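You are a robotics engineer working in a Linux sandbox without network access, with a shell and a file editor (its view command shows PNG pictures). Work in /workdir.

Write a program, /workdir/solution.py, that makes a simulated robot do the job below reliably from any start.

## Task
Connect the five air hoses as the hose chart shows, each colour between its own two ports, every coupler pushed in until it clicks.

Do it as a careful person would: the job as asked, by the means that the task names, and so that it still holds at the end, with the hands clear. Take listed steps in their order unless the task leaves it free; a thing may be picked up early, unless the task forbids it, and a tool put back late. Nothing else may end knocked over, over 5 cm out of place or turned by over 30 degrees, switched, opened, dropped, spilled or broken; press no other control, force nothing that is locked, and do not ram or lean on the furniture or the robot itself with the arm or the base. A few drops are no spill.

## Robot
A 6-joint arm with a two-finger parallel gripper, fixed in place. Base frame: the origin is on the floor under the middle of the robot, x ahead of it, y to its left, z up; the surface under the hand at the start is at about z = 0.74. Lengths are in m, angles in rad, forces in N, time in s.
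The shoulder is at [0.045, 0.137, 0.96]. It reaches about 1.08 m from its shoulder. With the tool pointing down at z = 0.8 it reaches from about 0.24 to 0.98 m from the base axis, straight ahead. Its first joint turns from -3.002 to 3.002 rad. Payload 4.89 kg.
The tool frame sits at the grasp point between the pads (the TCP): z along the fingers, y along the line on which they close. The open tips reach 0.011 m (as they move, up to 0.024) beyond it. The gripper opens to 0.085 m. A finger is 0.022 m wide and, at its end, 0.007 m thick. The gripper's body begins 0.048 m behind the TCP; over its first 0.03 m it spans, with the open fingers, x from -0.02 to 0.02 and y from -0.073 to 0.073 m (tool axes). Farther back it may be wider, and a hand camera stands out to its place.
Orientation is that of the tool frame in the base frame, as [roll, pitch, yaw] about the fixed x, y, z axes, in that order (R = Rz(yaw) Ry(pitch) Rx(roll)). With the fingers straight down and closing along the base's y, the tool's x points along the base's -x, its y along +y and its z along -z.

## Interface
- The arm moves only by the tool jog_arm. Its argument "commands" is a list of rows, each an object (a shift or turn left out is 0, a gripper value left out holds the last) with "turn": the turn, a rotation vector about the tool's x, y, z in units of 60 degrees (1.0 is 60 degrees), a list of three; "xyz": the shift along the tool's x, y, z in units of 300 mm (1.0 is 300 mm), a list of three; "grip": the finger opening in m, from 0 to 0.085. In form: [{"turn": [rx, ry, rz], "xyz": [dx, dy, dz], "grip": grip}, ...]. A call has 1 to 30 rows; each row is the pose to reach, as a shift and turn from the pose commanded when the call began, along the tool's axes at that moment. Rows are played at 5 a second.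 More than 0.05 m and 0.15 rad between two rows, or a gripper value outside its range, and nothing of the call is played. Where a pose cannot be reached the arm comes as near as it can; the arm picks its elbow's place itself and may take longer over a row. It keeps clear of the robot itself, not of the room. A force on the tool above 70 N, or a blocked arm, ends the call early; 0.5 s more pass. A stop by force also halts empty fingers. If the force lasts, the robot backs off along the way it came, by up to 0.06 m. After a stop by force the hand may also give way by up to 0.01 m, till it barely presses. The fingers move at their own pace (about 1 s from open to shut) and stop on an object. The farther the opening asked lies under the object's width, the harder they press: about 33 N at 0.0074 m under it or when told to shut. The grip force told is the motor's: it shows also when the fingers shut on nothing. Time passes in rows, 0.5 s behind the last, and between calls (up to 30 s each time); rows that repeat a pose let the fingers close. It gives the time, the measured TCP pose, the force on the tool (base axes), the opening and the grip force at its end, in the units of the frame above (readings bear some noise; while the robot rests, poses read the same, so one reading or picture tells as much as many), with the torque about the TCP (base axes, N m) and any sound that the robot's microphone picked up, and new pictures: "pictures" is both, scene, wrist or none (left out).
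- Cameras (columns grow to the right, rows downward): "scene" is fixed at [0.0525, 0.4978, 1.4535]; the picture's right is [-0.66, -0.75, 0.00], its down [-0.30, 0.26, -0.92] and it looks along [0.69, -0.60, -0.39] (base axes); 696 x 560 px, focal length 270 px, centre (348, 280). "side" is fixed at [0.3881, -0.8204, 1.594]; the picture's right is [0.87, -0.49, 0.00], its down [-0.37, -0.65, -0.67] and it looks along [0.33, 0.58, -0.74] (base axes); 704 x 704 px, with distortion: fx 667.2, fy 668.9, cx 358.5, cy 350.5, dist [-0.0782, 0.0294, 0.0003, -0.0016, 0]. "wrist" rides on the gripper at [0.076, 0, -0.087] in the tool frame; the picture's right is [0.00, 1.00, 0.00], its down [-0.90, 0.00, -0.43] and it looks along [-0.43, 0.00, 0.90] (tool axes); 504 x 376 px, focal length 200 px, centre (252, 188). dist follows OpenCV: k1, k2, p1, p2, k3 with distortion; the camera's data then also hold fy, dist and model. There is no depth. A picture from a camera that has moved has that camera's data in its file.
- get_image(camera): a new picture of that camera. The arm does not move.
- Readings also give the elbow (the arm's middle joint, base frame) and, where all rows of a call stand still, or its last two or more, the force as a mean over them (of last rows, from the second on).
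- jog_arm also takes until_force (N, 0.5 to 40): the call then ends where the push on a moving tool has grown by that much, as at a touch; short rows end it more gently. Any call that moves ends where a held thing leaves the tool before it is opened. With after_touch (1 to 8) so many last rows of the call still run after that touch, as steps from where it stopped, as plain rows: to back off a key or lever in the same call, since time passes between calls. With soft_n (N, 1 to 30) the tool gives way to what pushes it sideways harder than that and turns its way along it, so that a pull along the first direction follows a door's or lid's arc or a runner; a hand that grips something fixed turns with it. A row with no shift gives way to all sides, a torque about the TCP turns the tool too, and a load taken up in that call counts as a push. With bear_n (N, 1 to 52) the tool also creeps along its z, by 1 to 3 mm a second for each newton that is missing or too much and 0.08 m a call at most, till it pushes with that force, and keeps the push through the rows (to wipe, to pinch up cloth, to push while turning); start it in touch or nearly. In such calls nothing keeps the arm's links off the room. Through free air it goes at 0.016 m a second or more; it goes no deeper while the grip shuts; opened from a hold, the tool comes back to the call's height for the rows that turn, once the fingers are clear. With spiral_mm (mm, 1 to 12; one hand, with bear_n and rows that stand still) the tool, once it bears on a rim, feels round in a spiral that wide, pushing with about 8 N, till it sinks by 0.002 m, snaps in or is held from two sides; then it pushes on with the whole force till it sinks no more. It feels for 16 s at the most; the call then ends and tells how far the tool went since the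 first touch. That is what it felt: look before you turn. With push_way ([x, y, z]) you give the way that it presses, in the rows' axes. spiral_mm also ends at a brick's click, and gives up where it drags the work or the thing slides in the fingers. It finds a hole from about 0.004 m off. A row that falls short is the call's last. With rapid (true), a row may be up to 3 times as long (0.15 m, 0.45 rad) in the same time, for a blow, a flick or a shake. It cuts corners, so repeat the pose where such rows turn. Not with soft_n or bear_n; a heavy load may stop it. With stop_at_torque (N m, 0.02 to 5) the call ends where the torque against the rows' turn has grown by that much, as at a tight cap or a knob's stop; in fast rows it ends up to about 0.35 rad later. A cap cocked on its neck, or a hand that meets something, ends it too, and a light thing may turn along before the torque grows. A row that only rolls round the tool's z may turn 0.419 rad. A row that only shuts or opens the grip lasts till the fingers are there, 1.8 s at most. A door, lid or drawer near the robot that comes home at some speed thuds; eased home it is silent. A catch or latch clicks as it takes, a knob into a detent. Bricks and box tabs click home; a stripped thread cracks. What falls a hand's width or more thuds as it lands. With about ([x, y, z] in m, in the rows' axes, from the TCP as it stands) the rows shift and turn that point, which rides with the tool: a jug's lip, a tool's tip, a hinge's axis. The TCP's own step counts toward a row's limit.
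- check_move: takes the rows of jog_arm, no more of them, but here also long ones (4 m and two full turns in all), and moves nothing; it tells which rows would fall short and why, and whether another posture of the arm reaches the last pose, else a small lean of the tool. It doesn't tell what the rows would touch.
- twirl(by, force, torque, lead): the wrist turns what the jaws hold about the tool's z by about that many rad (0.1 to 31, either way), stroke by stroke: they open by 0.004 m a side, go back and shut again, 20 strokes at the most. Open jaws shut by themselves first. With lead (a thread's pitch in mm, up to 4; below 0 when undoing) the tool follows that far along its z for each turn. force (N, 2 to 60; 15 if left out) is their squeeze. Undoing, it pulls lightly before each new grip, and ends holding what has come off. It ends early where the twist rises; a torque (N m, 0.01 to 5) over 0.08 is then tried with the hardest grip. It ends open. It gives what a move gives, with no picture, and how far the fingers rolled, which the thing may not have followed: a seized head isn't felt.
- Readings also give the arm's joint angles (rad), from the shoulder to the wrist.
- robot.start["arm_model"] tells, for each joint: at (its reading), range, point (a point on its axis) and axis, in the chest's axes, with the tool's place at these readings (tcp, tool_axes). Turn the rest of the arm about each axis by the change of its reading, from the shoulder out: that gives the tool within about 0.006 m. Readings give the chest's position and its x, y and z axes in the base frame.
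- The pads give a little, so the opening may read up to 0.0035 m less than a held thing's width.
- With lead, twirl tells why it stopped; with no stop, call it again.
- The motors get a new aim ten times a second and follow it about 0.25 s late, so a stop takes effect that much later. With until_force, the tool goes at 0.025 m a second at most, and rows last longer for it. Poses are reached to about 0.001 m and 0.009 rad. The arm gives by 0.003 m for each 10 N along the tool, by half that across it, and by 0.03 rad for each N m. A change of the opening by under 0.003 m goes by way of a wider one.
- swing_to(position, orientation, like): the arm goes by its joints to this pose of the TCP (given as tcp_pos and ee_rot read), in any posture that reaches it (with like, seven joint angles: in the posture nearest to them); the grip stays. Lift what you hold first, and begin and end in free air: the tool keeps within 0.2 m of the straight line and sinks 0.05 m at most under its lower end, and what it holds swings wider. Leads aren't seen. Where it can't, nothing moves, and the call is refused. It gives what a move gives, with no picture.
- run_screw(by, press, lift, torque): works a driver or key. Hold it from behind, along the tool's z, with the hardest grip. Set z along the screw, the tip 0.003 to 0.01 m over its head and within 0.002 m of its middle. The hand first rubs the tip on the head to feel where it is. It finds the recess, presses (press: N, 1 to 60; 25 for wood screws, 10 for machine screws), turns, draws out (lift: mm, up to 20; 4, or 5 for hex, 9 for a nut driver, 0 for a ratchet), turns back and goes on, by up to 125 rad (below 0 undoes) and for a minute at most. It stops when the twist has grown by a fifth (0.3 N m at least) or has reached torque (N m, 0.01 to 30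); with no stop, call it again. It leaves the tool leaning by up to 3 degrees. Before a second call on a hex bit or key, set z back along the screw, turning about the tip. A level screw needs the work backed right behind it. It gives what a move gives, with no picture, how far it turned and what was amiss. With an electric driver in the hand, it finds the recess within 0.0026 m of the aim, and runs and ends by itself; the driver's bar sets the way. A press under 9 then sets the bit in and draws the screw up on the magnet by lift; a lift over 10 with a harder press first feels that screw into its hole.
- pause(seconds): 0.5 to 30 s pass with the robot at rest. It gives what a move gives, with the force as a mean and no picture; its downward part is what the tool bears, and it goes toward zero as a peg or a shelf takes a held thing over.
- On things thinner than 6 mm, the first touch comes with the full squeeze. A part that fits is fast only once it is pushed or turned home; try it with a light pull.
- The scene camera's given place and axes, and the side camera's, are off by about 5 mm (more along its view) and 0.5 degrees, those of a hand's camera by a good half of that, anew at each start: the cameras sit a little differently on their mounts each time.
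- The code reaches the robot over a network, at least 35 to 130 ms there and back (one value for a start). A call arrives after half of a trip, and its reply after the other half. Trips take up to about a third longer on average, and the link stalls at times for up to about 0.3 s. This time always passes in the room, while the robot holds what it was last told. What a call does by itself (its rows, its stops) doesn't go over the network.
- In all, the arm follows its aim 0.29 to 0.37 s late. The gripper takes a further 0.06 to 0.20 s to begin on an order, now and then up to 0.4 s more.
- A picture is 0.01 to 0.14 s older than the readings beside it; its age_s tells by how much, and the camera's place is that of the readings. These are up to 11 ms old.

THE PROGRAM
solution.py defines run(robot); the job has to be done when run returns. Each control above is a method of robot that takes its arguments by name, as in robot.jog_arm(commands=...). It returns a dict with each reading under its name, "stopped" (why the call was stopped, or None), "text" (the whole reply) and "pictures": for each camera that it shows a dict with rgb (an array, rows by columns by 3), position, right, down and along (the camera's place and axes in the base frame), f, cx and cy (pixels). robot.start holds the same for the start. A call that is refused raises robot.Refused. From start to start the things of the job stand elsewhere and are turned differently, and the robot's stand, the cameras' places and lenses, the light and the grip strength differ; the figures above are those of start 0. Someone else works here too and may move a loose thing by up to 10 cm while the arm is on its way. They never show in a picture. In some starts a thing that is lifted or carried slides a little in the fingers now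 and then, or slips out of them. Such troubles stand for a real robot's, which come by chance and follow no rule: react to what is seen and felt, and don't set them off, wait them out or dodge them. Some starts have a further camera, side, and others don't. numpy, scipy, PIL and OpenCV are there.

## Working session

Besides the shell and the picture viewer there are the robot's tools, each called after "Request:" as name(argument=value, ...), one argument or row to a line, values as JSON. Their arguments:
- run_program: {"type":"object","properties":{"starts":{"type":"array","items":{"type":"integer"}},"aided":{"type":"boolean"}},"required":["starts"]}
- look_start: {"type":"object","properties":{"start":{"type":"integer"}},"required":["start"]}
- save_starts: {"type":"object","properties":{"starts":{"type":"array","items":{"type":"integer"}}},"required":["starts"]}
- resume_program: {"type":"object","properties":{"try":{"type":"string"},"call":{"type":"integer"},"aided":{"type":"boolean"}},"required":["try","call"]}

Start 0 reads:
t: 0.0
tcp_pos: [0.6042, 0.1935, 1.0194]
ee_rot: [-3.141, 0.0, -3.142]
wrist_force: [0.1, 1.0, 0.6]
wrist_torque: [-0.02, -0.02, 0.02]
opening: 0.0852
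grasp_force: 0.2
joint angles: [0.108, 0.206, 0.0, 1.662, 1.868, 1.571, 0.108]
elbow: [0.1501, 0.0148, 1.3783]
chest position: [0.0, 0.0, 0.9601]
chest axes: [[1.0, -0.0002, 0.0], [0.0002, 1.0, 0.0], [0.0, 0.0, 1.0]]
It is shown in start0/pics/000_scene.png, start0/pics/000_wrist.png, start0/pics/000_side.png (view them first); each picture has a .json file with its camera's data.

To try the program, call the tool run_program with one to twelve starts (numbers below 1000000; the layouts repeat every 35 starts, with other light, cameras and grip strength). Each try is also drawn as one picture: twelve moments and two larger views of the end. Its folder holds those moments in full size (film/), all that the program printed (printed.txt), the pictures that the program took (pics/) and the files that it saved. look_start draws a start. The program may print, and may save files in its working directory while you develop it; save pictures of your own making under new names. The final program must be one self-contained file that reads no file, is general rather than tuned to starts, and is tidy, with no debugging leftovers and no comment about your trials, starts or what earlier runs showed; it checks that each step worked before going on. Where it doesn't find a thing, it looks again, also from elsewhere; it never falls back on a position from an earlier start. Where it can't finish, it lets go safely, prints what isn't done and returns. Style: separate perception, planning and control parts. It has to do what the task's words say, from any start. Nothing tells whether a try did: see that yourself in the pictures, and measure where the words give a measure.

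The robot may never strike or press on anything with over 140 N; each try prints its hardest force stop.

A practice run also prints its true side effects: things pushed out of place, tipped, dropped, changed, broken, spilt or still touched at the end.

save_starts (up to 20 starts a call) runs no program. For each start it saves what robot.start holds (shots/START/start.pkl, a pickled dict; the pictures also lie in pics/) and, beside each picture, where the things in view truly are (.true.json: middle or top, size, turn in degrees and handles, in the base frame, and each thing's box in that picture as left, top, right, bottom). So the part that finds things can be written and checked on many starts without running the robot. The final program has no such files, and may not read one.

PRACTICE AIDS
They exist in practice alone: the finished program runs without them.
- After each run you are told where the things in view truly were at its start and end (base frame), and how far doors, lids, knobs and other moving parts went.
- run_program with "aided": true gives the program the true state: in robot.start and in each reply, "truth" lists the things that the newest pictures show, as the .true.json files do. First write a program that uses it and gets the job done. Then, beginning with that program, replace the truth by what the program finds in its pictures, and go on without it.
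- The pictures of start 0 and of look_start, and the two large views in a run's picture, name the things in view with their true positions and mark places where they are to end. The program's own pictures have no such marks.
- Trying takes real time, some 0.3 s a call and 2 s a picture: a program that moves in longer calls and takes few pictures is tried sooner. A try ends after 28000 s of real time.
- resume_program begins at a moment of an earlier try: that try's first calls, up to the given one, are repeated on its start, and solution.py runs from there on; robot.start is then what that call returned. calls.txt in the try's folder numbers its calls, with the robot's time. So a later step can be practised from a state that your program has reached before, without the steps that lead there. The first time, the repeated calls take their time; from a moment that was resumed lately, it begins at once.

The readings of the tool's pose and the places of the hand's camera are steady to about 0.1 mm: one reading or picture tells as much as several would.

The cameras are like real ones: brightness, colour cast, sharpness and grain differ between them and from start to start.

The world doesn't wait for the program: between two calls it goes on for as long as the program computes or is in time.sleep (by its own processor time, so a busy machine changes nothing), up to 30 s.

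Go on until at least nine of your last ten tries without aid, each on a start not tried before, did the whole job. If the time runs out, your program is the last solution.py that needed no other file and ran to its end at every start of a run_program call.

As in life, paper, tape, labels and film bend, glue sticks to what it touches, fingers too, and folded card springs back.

```bash
cd /workdir; ls -laR . | head -50; cat start0/pics/*.json; nproc; free -g; python3 -V
```

```text
.:
total 16
drwxr-xr-x  4 agent agent 4096 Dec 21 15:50 .
drwxr-xr-x 22 root  root  4096 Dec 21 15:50 ..
drwxr-xr-x  2 agent agent 4096 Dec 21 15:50 pics
drwxr-xr-x  3 agent agent 4096 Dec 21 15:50 start0

./pics:
total 8
drwxr-xr-x 2 agent agent 4096 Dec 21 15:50 .
drwxr-xr-x 4 agent agent 4096 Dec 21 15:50 ..

./start0:
total 12
drwxr-xr-x 3 agent agent 4096 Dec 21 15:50 .
drwxr-xr-x 4 agent agent 4096 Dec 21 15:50 ..
drwxr-xr-x 2 agent agent 4096 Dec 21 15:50 pics

./start0/pics:
total 1540
drwxr-xr-x 2 agent agent   4096 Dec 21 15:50 .
drwxr-xr-x 3 agent agent   4096 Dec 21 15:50 ..
-rw-r--r-- 1 agent agent    197 Jan  1  1970 000_scene.json
-rw-r--r-- 1 agent agent 621502 Jan  1  1970 000_scene.png
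-rw-r--r-- 1 agent agent    276 Jan  1  1970 000_side.json
-rw-r--r-- 1 agent agent 680420 Jan  1  1970 000_side.png
-rw-r--r-- 1 agent agent    196 Jan  1  1970 000_wrist.json
-rw-r--r-- 1 agent agent 246390 Jan  1  1970 000_wrist.png
{"position": [0.0525, 0.4978, 1.4535], "right": [-0.6571, -0.7538, 0.0], "down": [-0.2974, 0.2593, -0.9189], "along": [0.6926, -0.6038, -0.3946], "f": 269.6, "cx": 348.0, "cy": 280.0, "age_s": 0.1}{"position": [0.3881, -0.8204, 1.594], "right": [0.8712, -0.4909, 0.0], "down": [-0.3654, -0.6483, -0.668], "along": [0.3279, 0.5819, -0.7442], "f": 667.2, "cx": 358.5, "cy": 350.5, "fy": 668.9, "dist": [-0.0782, 0.0294, 0.0003, -0.0016, 0], "model": "radial", "age_s": 0.099}{"position": [0.5281, 0.1946, 1.1061], "right": [0.0002, 1.0, 0.0001], "down": [0.9022, -0.0002, 0.4314], "along": [0.4314, -0.0001, -0.9022], "f": 200.4, "cx": 252.0, "cy": 188.0, "age_s": 0.096}2
               total        used        free      shared  buff/cache   available
Mem:               3           0           3           0           0           3
Swap:              0           0           0
Python 3.13.15
```

View /workdir/start0/pics/000_scene.png

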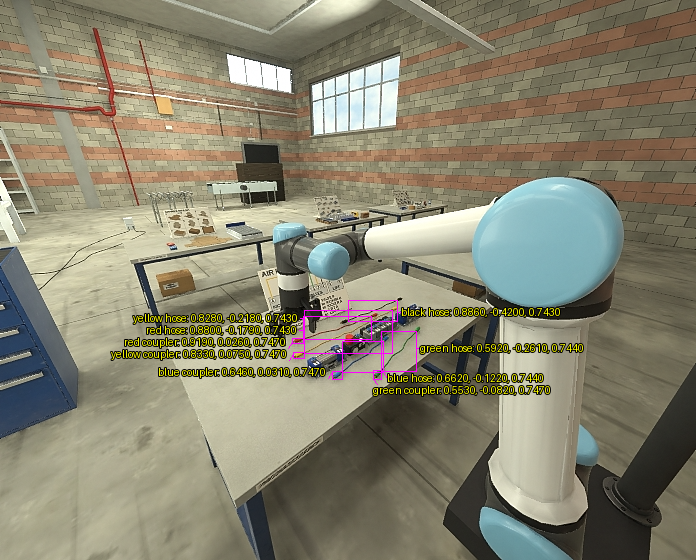

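View /workdir/start0/pics/000_wrist.png

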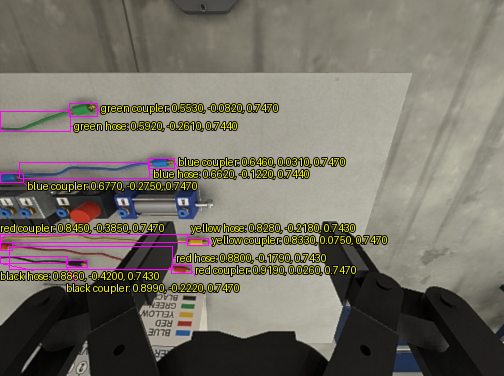

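View /workdir/start0/pics/000_side.png

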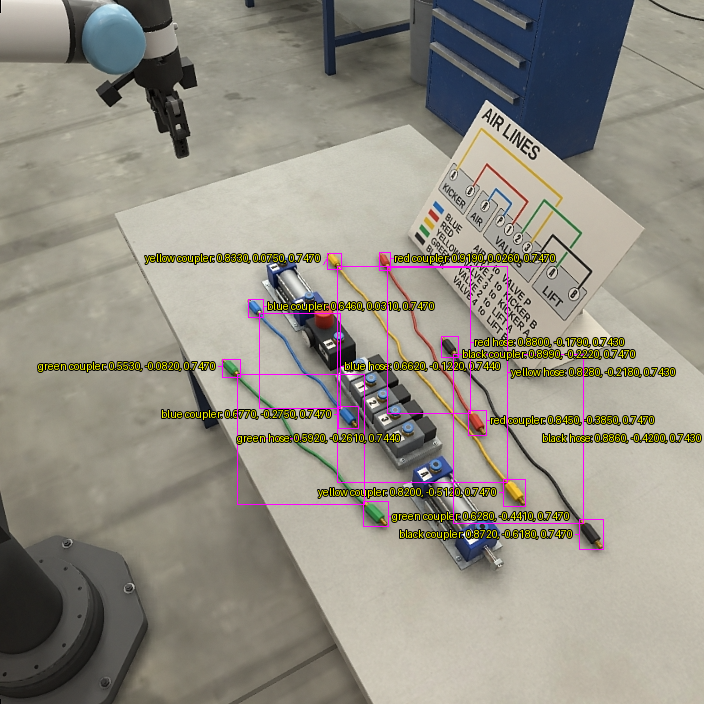

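Request:
save_starts(
  starts=[0,1,2,3,4,5,6,7,8,9,10,11,12,13,14,15,16,17,18,19],
)

```text
shots/0: start.pkl, pics/000_scene.true.json, pics/000_wrist.true.json, pics/000_side.true.json
shots/1: start.pkl, pics/000_scene.true.json, pics/000_wrist.true.json, pics/000_side.true.json
shots/2: start.pkl, pics/000_scene.true.json, pics/000_wrist.true.json, pics/000_side.true.json
shots/3: start.pkl, pics/000_scene.true.json, pics/000_wrist.true.json, pics/000_side.true.json
shots/4: start.pkl, pics/000_scene.true.json, pics/000_wrist.true.json, pics/000_side.true.json
shots/5: start.pkl, pics/000_scene.true.json, pics/000_wrist.true.json, pics/000_side.true.json
shots/6: start.pkl, pics/000_scene.true.json, pics/000_wrist.true.json, pics/000_side.true.json
shots/7: start.pkl, pics/000_scene.true.json, pics/000_wrist.true.json, pics/000_side.true.json
shots/8: start.pkl, pics/000_scene.true.json, pics/000_wrist.true.json, pics/000_side.true.json
shots/9: start.pkl, pics/000_scene.true.json, pics/000_wrist.true.json, pics/000_side.true.json
shots/10: start.pkl, pics/000_scene.true.json, pics/000_wrist.true.json, pics/000_side.true.json
shots/11: start.pkl, pics/000_scene.true.json, pics/000_wrist.true.json, pics/000_side.true.json
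shots/12: start.pkl, pics/000_scene.true.json, pics/000_wrist.true.json, pics/000_side.true.json
shots/13: start.pkl, pics/000_scene.true.json, pics/000_wrist.true.json, pics/000_side.true.json
shots/14: start.pkl, pics/000_scene.true.json, pics/000_wrist.true.json, pics/000_side.true.json
shots/15: start.pkl, pics/000_scene.true.json, pics/000_wrist.true.json, pics/000_side.true.json
shots/16: start.pkl, pics/000_scene.true.json, pics/000_wrist.true.json, pics/000_side.true.json
shots/17: start.pkl, pics/000_scene.true.json, pics/000_wrist.true.json, pics/000_side.true.json
shots/18: start.pkl, pics/000_scene.true.json, pics/000_wrist.true.json, pics/000_side.true.json
shots/19: start.pkl, pics/000_scene.true.json, pics/000_wrist.true.json, pics/000_side.true.json
```

Request:
save_starts(
  starts=[20,21,22,23,24,25,26,27,28,29,30,31,32,33,34],
)

```text
shots/20: start.pkl, pics/000_scene.true.json, pics/000_wrist.true.json, pics/000_side.true.json
shots/21: start.pkl, pics/000_scene.true.json, pics/000_wrist.true.json, pics/000_side.true.json
shots/22: start.pkl, pics/000_scene.true.json, pics/000_wrist.true.json, pics/000_side.true.json
shots/23: start.pkl, pics/000_scene.true.json, pics/000_wrist.true.json, pics/000_side.true.json
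shots/24: start.pkl, pics/000_scene.true.json, pics/000_wrist.true.json, pics/000_side.true.json
shots/25: start.pkl, pics/000_scene.true.json, pics/000_wrist.true.json, pics/000_side.true.json
shots/26: start.pkl, pics/000_scene.true.json, pics/000_wrist.true.json, pics/000_side.true.json
shots/27: start.pkl, pics/000_scene.true.json, pics/000_wrist.true.json, pics/000_side.true.json
shots/28: start.pkl, pics/000_scene.true.json, pics/000_wrist.true.json, pics/000_side.true.json
shots/29: start.pkl, pics/000_scene.true.json, pics/000_wrist.true.json, pics/000_side.true.json
shots/30: start.pkl, pics/000_scene.true.json, pics/000_wrist.true.json, pics/000_side.true.json
shots/31: start.pkl, pics/000_scene.true.json, pics/000_wrist.true.json, pics/000_side.true.json
shots/32: start.pkl, pics/000_scene.true.json, pics/000_wrist.true.json, pics/000_side.true.json
shots/33: start.pkl, pics/000_scene.true.json, pics/000_wrist.true.json, pics/000_side.true.json
shots/34: start.pkl, pics/000_scene.true.json, pics/000_wrist.true.json, pics/000_side.true.json
```

```bash
cd /workdir; ls -R shots/0; cat shots/0/pics/000_side.true.json; python3 -c "
import pickle,pprint
d=pickle.load(open('shots/0/start.pkl','rb'))
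for k,v in d.items():
    if k=='pictures':
        for c,p in v.items(): print(c,{a:(b if a!='rgb' else b.shape) for a,b in p.items()})
    else: print(k, repr(v))
"; pip list 2>/dev/null
```

```text
shots/0:
pics
start.pkl

shots/0/pics:
000_scene.json
000_scene.png
000_scene.true.json
000_side.json
000_side.png
000_side.true.json
000_wrist.json
000_wrist.png
000_wrist.true.json
{"time_s": 0.0, "things": [{"name": "blue hose", "centre": [0.662, -0.122, 0.744], "corners": [[0.674, -0.252, 0.747], [0.649, 0.007, 0.747], [0.649, 0.007, 0.747], [0.674, -0.252, 0.747]], "top_z": 0.747, "box": [259, 313, 340, 408]}, {"name": "blue coupler", "centre": [0.646, 0.031, 0.747], "size": [0.015, 0.015, 0.039], "yaw": -174.0, "tilt": 90, "foot_top_z": [0.74, 0.755], "box": [248, 299, 263, 317]}, {"name": "blue coupler", "centre": [0.677, -0.275, 0.747], "size": [0.015, 0.015, 0.039], "yaw": -174.0, "tilt": 90, "foot_top_z": [0.74, 0.755], "box": [338, 406, 358, 428]}, {"name": "red hose", "centre": [0.88, -0.179, 0.743], "corners": [[0.915, 0.003, 0.747], [0.915, 0.003, 0.747], [0.848, -0.361, 0.747], [0.848, -0.361, 0.747]], "top_z": 0.747, "box": [387, 267, 470, 413]}, {"name": "red coupler", "centre": [0.919, 0.026, 0.747], "size": [0.015, 0.015, 0.039], "yaw": 165.0, "tilt": 90, "foot_top_z": [0.74, 0.755], "box": [379, 252, 390, 270]}, {"name": "red coupler", "centre": [0.845, -0.385, 0.747], "size": [0.015, 0.015, 0.039], "yaw": 169.0, "tilt": 90, "foot_top_z": [0.74, 0.755], "box": [468, 410, 486, 435]}, {"name": "yellow hose", "centre": [0.828, -0.218, 0.743], "corners": [[0.821, -0.488, 0.747], [0.833, 0.052, 0.747], [0.833, 0.052, 0.747], [0.821, -0.488, 0.747]], "top_z": 0.747, "box": [337, 266, 507, 482]}, {"name": "yellow coupler", "centre": [0.833, 0.075, 0.747], "size":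 [0.015, 0.015, 0.039], "yaw": 177.0, "tilt": 90, "foot_top_z": [0.74, 0.755], "box": [327, 253, 341, 269]}, {"name": "yellow coupler", "centre": [0.82, -0.512, 0.747], "size": [0.015, 0.015, 0.039], "yaw": 177.0, "tilt": 90, "foot_top_z": [0.74, 0.755], "box": [503, 479, 525, 506]}, {"name": "green hose", "centre": [0.592, -0.261, 0.744], "corners": [[0.624, -0.418, 0.747], [0.558, -0.105, 0.747], [0.558, -0.105, 0.747], [0.624, -0.418, 0.747]], "top_z": 0.747, "box": [237, 374, 364, 504]}, {"name": "green coupler", "centre": [0.553, -0.082, 0.747], "size": [0.015, 0.015, 0.039], "yaw": -168.0, "tilt": 90, "foot_top_z": [0.74, 0.755], "box": [222, 359, 240, 377]}, {"name": "green coupler", "centre": [0.628, -0.441, 0.747], "size": [0.015, 0.015, 0.039], "yaw": -168.0, "tilt": 90, "foot_top_z": [0.74, 0.755], "box": [363, 501, 388, 526]}, {"name": "black hose", "centre": [0.886, -0.42, 0.743], "corners": [[0.898, -0.246, 0.747], [0.898, -0.246, 0.747], [0.873, -0.595, 0.747], [0.873, -0.595, 0.747]], "top_z": 0.747, "box": [453, 354, 583, 523]}, {"name": "black coupler", "centre": [0.899, -0.222, 0.747], "size": [0.015, 0.015, 0.039], "yaw": 174.0, "tilt": 90, "foot_top_z": [0.74, 0.755], "box": [441, 336, 458, 357]}, {"name": "black coupler", "centre": [0.872, -0.618, 0.747], "size": [0.015, 0.015, 0.039], "yaw": 175.0, "tilt": 90, "foot_top_z": [0.74, 0.755], "box": [579, 519, 603, 549]}]}stopped None
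text 't: 0.0\ntcp_pos: [0.6042, 0.1935, 1.0194]\nee_rot: [-3.141, 0.0, -3.142]\nwrist_force: [0.1, 1.0, 0.6]\nwrist_torque: [-0.02, -0.02, 0.02]\nopening: 0.0852\ngrasp_force: 0.2\njoint angles: [0.108, 0.206, 0.0, 1.662, 1.868, 1.571, 0.108]\nelbow: [0.1501, 0.0148, 1.3783]\nchest position: [0.0, 0.0, 0.9601]\nchest axes: [[1.0, -0.0002, 0.0], [0.0002, 1.0, 0.0], [0.0, 0.0, 1.0]]'
t 0.0
tcp_pos [0.6042, 0.1935, 1.0194]
ee_rot [-3.141, 0.0, -3.142]
wrist_force [0.1, 1.0, 0.6]
wrist_torque [-0.02, -0.02, 0.02]
opening 0.0852
grasp_force 0.2
joint angles [0.108, 0.206, 0.0, 1.662, 1.868, 1.571, 0.108]
elbow [0.1501, 0.0148, 1.3783]
chest position [0.0, 0.0, 0.9601]
chest axes [[1.0, -0.0002, 0.0], [0.0002, 1.0, 0.0], [0.0, 0.0, 1.0]]
scene {'position': array([0.0525, 0.4978, 1.4535]), 'right': array([-0.6571, -0.7538,  0.    ]), 'down': array([-0.2974,  0.2593, -0.9189]), 'along': array([ 0.6926, -0.6038, -0.3946]), 'f': 269.6, 'cx': 348.0, 'cy': 280.0, 'age_s': 0.1, 'rgb': (560, 696, 3)}
wrist {'position': array([0.5281, 0.1946, 1.1061]), 'right': array([2.e-04, 1.e+00, 1.e-04]), 'down': array([ 9.022e-01, -2.000e-04,  4.314e-01]), 'along': array([ 4.314e-01, -1.000e-04, -9.022e-01]), 'f': 200.4, 'cx': 252.0, 'cy': 188.0, 'age_s': 0.096, 'rgb': (376, 504, 3)}
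side {'position': array([ 0.3881, -0.8204,  1.594 ]), 'right': array([ 0.8712, -0.4909,  0.    ]), 'down': array([-0.3654, -0.6483, -0.668 ]), 'along': array([ 0.3279,  0.5819, -0.7442]), 'f': 667.2, 'cx': 358.5, 'cy': 350.5, 'fy': 668.9, 'dist': array([-0.0782,  0.0294,  0.0003, -0.0016,  0.    ]), 'model': 'radial', 'age_s': 0.099, 'rgb': (704, 704, 3)}
arm_model {'at': [0.10838, 0.20647, 0.0, 1.66086, 1.86733, 1.57097, 0.10856], 'range': [[-2.96706, 2.96706], [-1.65806, 1.95477], [0.0, 0.0], [0.03491, 2.86234], [-1.15192, 4.76475], [-2.96706, 2.96706], [-3.05433, 3.05433]], 'point': [[0.06, 0.0, 0.0], [0.0451, 0.1372, 0.0], [0.0451, 0.1372, 0.0], [0.1459, 0.0164, 0.416], [0.5186, 0.0569, 0.3014], [0.5048, 0.1832, 0.3014], [0.6043, 0.194, 0.2014]], 'axis': [[0.0, 0.0, 1.0], [-0.1081, 0.9941, 0.0], [0.0, 0.0, 0.0], [-0.1081, 0.9941, 0.0], [0.1081, -0.9941, 0.0], [-0.9941, -0.1081, 0.0], [0.0, -0.0001, -1.0]], 'slides': [False, False, False, False, False, False, False], 'tcp': [0.6043, 0.194, 0.0593], 'tool_axes': [[-1.0, 0.0002, 0.0], [0.0002, 1.0, -0.0001], [0.0, -0.0001, -1.0]]}
```

```bash
cd /workdir; mkdir -p v; cat > mont.py <<'E'
import sys,pickle,cv2,numpy as np
def load(i): return pickle.load(open(f'shots/{i}/start.pkl','rb'))
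def mont(ims,cols,size=None):
    h=max(i.shape[0] for i in ims); w=max(i.shape[1] for i in ims)
    rows=(len(ims)+cols-1)//cols
    o=np.zeros((rows*h,cols*w,3),np.uint8)
    for k,i in enumerate(ims):
        o[k//cols*h:k//cols*h+i.shape[0],k%cols*w:k%cols*w+i.shape[1]]=i
    return o
def save(n,rgb): cv2.imwrite(n,np.ascontiguousarray(rgb[...,::-1]))
E
python3 -c "
from mont import *
import json
for i in range(35):
    d=load(i)
    P=d['pictures']
    print(i,d['tcp_pos'],d['ee_rot'],d['chest position'],{c:(p['rgb'].shape[:2],round(p['f']),'D' if 'dist' in p else '') for c,p in P.items()}, np.round(P['scene']['position'],2))
for k in range(3):
    ims=[]
    for i in range(k*6,k*6+6):
        d=load(i); im=d['pictures']['side']['rgb'].copy(); cv2.putText(im,str(i),(10,30),0,1,(255,0,0),2); ims.append(im)
    save(f'v/side{k}.png',mont(ims,3))
"
```

```text
0 [0.6042, 0.1935, 1.0194] [-3.141, 0.0, -3.142] [0.0, 0.0, 0.9601] {'scene': ((560, 696), 270, ''), 'wrist': ((376, 504), 200, ''), 'side': ((704, 704), 667, 'D')} [0.05 0.5  1.45]
1 [0.5104, 0.1886, 1.0801] [3.142, 0.0, 3.142] [0.0001, -0.0001, 0.9601] {'scene': ((560, 696), 342, ''), 'wrist': ((376, 504), 200, ''), 'side': ((704, 704), 642, 'D')} [0.05 0.65 1.45]
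2 [0.479, -0.4131, 1.059] [-3.141, 0.0, -3.142] [0.0001, 0.0001, 0.9601] {'scene': ((560, 696), 321, ''), 'wrist': ((376, 504), 200, ''), 'side': ((704, 704), 861, 'D')} [ 0.05 -0.5   1.29]
3 [0.5272, -0.3594, 1.0912] [3.141, 0.0, -3.142] [0.0001, -0.0001, 0.96] {'scene': ((560, 696), 356, ''), 'wrist': ((376, 504), 200, ''), 'side': ((704, 704), 616, 'D')} [ 0.05 -0.65  1.45]
4 [0.4754, 0.2479, 1.0494] [-3.142, 0.0, -3.141] [-0.0, -0.0001, 0.96] {'scene': ((560, 696), 316, ''), 'wrist': ((376, 504), 200, ''), 'side': ((704, 704), 846, 'D')} [ 0.4  -0.65  1.45]
5 [0.3396, -0.4483, 1.1038] [-3.142, 0.0, -3.142] [-0.0002, 0.0002, 0.96] {'scene': ((560, 696), 298, ''), 'wrist': ((376, 504), 200, ''), 'side': ((704, 704), 568, 'D')} [ 0.4  -0.65  1.45]
6 [0.4877, -0.3118, 1.0619] [-3.142, 0.0, 3.142] [0.0, -0.0001, 0.9599] {'scene': ((560, 696), 294, ''), 'wrist': ((376, 504), 200, ''), 'side': ((704, 704), 861, 'D')} [0.22 0.65 1.29]
7 [0.2813, -0.4206, 1.0687] [-3.141, 0.0, -3.141] [0.0002, -0.0, 0.9599] {'scene': ((560, 696), 320, ''), 'wrist': ((376, 504), 200, ''), 'side': ((704, 704), 842, 'D')} [0.22 0.65 1.29]
8 [0.4914, -0.3516, 1.0455] [-3.142, 0.0, 3.141] [0.0001, 0.0, 0.9601] {'scene': ((560, 696), 287, ''), 'wrist': ((376, 504), 200, ''), 'side': ((704, 704), 652, 'D')} [ 0.05 -0.5   1.29]
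9 [0.5244, 0.1977, 1.0385] [-3.141, 0.0, -3.142] [0.0001, 0.0, 0.96] {'scene': ((560, 696), 340, ''), 'wrist': ((376, 504), 200, ''), 'side': ((704, 704), 561, 'D')} [ 0.22 -0.5   1.29]
10 [0.5641, -0.2261, 1.0458] [3.141, 0.0, 3.141] [-0.0, 0.0, 0.9599] {'scene': ((560, 696), 296, ''), 'wrist': ((376, 504), 200, ''), 'side': ((704, 704), 575, 'D')} [ 0.4  -0.65  1.45]
11 [0.4817, -0.2476, 1.0284] [-3.141, 0.0, 3.141] [-0.0001, 0.0, 0.9598] {'scene': ((560, 696), 293, ''), 'wrist': ((376, 504), 200, ''), 'side': ((704, 704), 664, 'D')} [0.4  0.65 1.29]
12 [0.5981, -0.163, 1.015] [3.141, 0.0, 3.141] [-0.0, -0.0001, 0.96] {'scene': ((560, 696), 303, ''), 'wrist': ((376, 504), 200, ''), 'side': ((704, 704), 638, 'D')} [0.4  0.65 1.45]
13 [0.3974, -0.3258, 1.0839] [3.142, 0.0, -3.141] [0.0001, -0.0001, 0.96] {'scene': ((560, 696), 309, ''), 'wrist': ((376, 504), 200, ''), 'side': ((704, 704), 595, 'D')} [0.22 0.5  1.29]
14 [0.6374, -0.002, 1.0924] [3.141, 0.0, -3.141] [0.0, -0.0, 0.9599] {'scene': ((560, 696), 269, ''), 'wrist': ((376, 504), 200, ''), 'side': ((704, 704), 631, 'D')} [ 0.22 -0.5   1.45]
15 [0.2579, -0.4485, 1.0873] [-3.142, 0.0, -3.142] [-0.0, 0.0, 0.96] {'scene': ((560, 696), 261, ''), 'wrist': ((376, 504), 200, ''), 'side': ((704, 704), 861, 'D')} [ 0.22 -0.65  1.29]
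16 [0.3601, -0.4149, 1.0006] [-3.142, 0.0, 3.142] [-0.0, 0.0001, 0.96] {'scene': ((560, 696), 337, ''), 'wrist': ((376, 504), 200, ''), 'side': ((704, 704), 861, 'D')} [0.22 0.65 1.45]
17 [0.542, 0.1421, 1.0233] [3.14, 0.0, 3.141] [0.0, 0.0001, 0.96] {'scene': ((560, 696), 332, ''), 'wrist': ((376, 504), 200, ''), 'side': ((704, 704), 665, 'D')} [ 0.22 -0.5   1.29]
18 [0.528, -0.0482, 1.1081] [3.141, 0.0, -3.141] [0.0001, 0.0001, 0.9599] {'scene': ((560, 696), 331, ''), 'wrist': ((376, 504), 200, ''), 'side': ((704, 704), 639, 'D')} [ 0.4  -0.65  1.29]
19 [0.2897, -0.529, 1.0077] [-3.142, 0.0, 3.141] [0.0002, -0.0001, 0.96] {'scene': ((560, 696), 263, ''), 'wrist': ((376, 504), 200, ''), 'side': ((704, 704), 861, 'D')} [0.4  0.65 1.29]
20 [0.2839, -0.4545, 1.0025] [-3.142, 0.0, -3.141] [0.0001, -0.0002, 0.96] {'scene': ((560, 696), 265, ''), 'wrist': ((376, 504), 200, ''), 'side': ((704, 704), 650, 'D')} [ 0.4  -0.65  1.29]
21 [0.4519, -0.2139, 1.0998] [-3.14, -0.002, -3.142] [-0.0001, 0.0, 0.96] {'scene': ((560, 696), 262, ''), 'wrist': ((376, 504), 200, ''), 'side': ((704, 704), 650, 'D')} [0.4  0.5  1.45]
22 [0.4117, -0.4339, 1.0266] [3.142, 0.0, -3.141] [-0.0002, 0.0, 0.96] {'scene': ((560, 696), 325, ''), 'wrist': ((376, 504), 200, ''), 'side': ((704, 704), 591, 'D')} [0.4  0.5  1.29]
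23 [0.5409, 0.2032, 1.0741] [3.142, 0.0, 3.141] [-0.0001, -0.0, 0.96] {'scene': ((560, 696), 266, ''), 'wrist': ((376, 504), 200, ''), 'side': ((704, 704), 670, 'D')} [ 0.4  -0.65  1.29]
24 [0.4609, -0.3075, 1.0141] [-3.142, 0.0, -3.141] [-0.0, -0.0002, 0.96] {'scene': ((560, 696), 276, ''), 'wrist': ((376, 504), 200, ''), 'side': ((704, 704), 604, 'D')} [0.05 0.65 1.45]
25 [0.3399, -0.3181, 1.0379] [-3.14, 0.0, -3.141] [0.0001, 0.0002, 0.9601] {'scene': ((560, 696), 284, ''), 'wrist': ((376, 504), 200, ''), 'side': ((704, 704), 861, 'D')} [0.22 0.65 1.45]
26 [0.5985, 0.1722, 1.0266] [3.141, 0.0, -3.141] [0.0003, -0.0, 0.96] {'scene': ((560, 696), 247, ''), 'wrist': ((376, 504), 200, ''), 'side': ((704, 704), 861, 'D')} [ 0.4  -0.65  1.29]
27 [0.4165, -0.1776, 1.0075] [-3.14, 0.0, -3.141] [-0.0, 0.0002, 0.9602] {'scene': ((560, 696), 345, ''), 'wrist': ((376, 504), 200, ''), 'side': ((704, 704), 558, 'D')} [ 0.22 -0.5   1.45]
28 [0.5702, 0.1142, 1.0064] [-3.142, 0.0, 3.14] [-0.0, 0.0, 0.9601] {'scene': ((560, 696), 359, ''), 'wrist': ((376, 504), 200, ''), 'side': ((704, 704), 861, 'D')} [0.22 0.5  1.29]
29 [0.2605, -0.3865, 1.0703] [3.141, 0.0, -3.141] [-0.0001, -0.0001, 0.96] {'scene': ((560, 696), 320, ''), 'wrist': ((376, 504), 200, ''), 'side': ((704, 704), 703, 'D')} [ 0.4  -0.65  1.29]
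30 [0.3737, -0.3394, 1.0114] [-3.141, 0.0, -3.141] [0.0001, 0.0, 0.96] {'scene': ((560, 696), 297, ''), 'wrist': ((376, 504), 200, ''), 'side': ((704, 704), 716, 'D')} [0.4  0.65 1.45]
31 [0.5578, -0.2304, 1.0376] [-3.141, 0.0, 3.141] [0.0001, -0.0, 0.9599] {'scene': ((560, 696), 300, ''), 'wrist': ((376, 504), 200, ''), 'side': ((704, 704), 780, 'D')} [ 0.05 -0.5   1.29]
32 [0.3915, -0.467, 1.1013] [-3.142, 0.0, -3.141] [0.0001, -0.0001, 0.9601] {'scene': ((560, 696), 316, ''), 'wrist': ((376, 504), 200, ''), 'side': ((704, 704), 861, 'D')} [0.4  0.65 1.45]
33 [0.3409, -0.5212, 1.0835] [3.141, 0.0, 3.142] [-0.0003, -0.0002, 0.9599] {'scene': ((560, 696), 274, ''), 'wrist': ((376, 504), 200, ''), 'side': ((704, 704), 683, 'D')} [0.4  0.65 1.45]
34 [0.4018, -0.3115, 1.0473] [-3.142, 0.0, 3.142] [-0.0001, 0.0003, 0.96] {'scene': ((560, 696), 283, ''), 'wrist': ((376, 504), 200, ''), 'side': ((704, 704), 620, 'D')} [0.4  0.5  1.29]
```

View /workdir/v/side0.png

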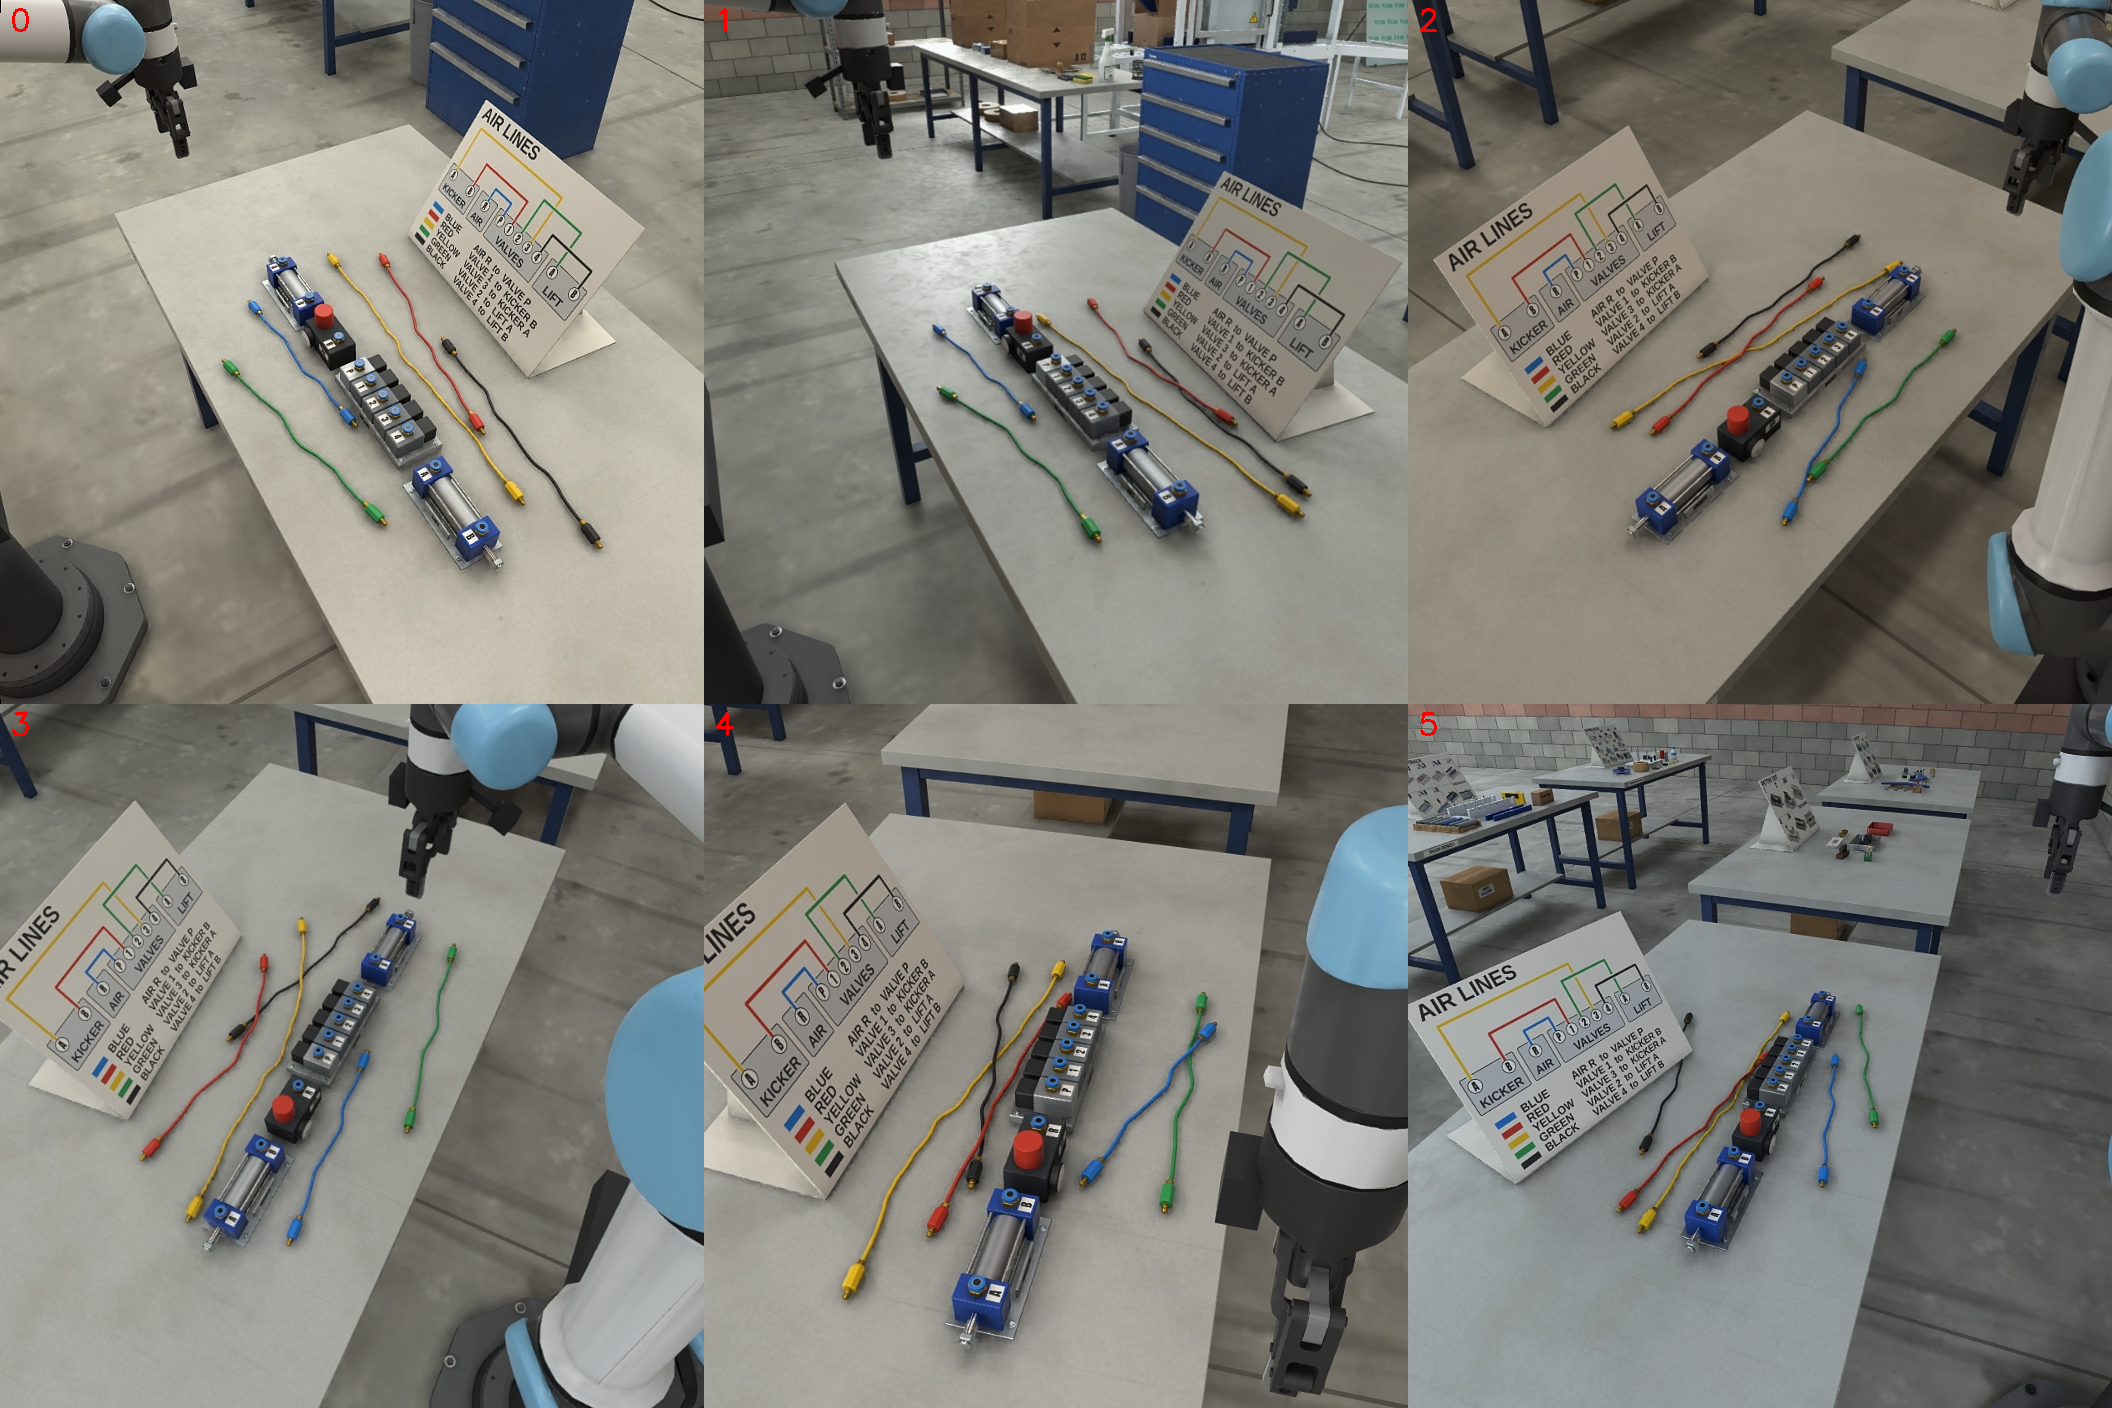

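```bash
cd /workdir; python3 -c "
from mont import *
for k in range(6):
    ims=[]
    for i in range(k*6,min(35,k*6+6)):
        d=load(i); im=d['pictures']['side']['rgb'].copy(); cv2.putText(im,str(i),(10,30),0,1,(255,0,0),2); ims.append(im)
    save(f'v/side{k}.png',mont(ims,3))
"
```

```text
(no output)
```

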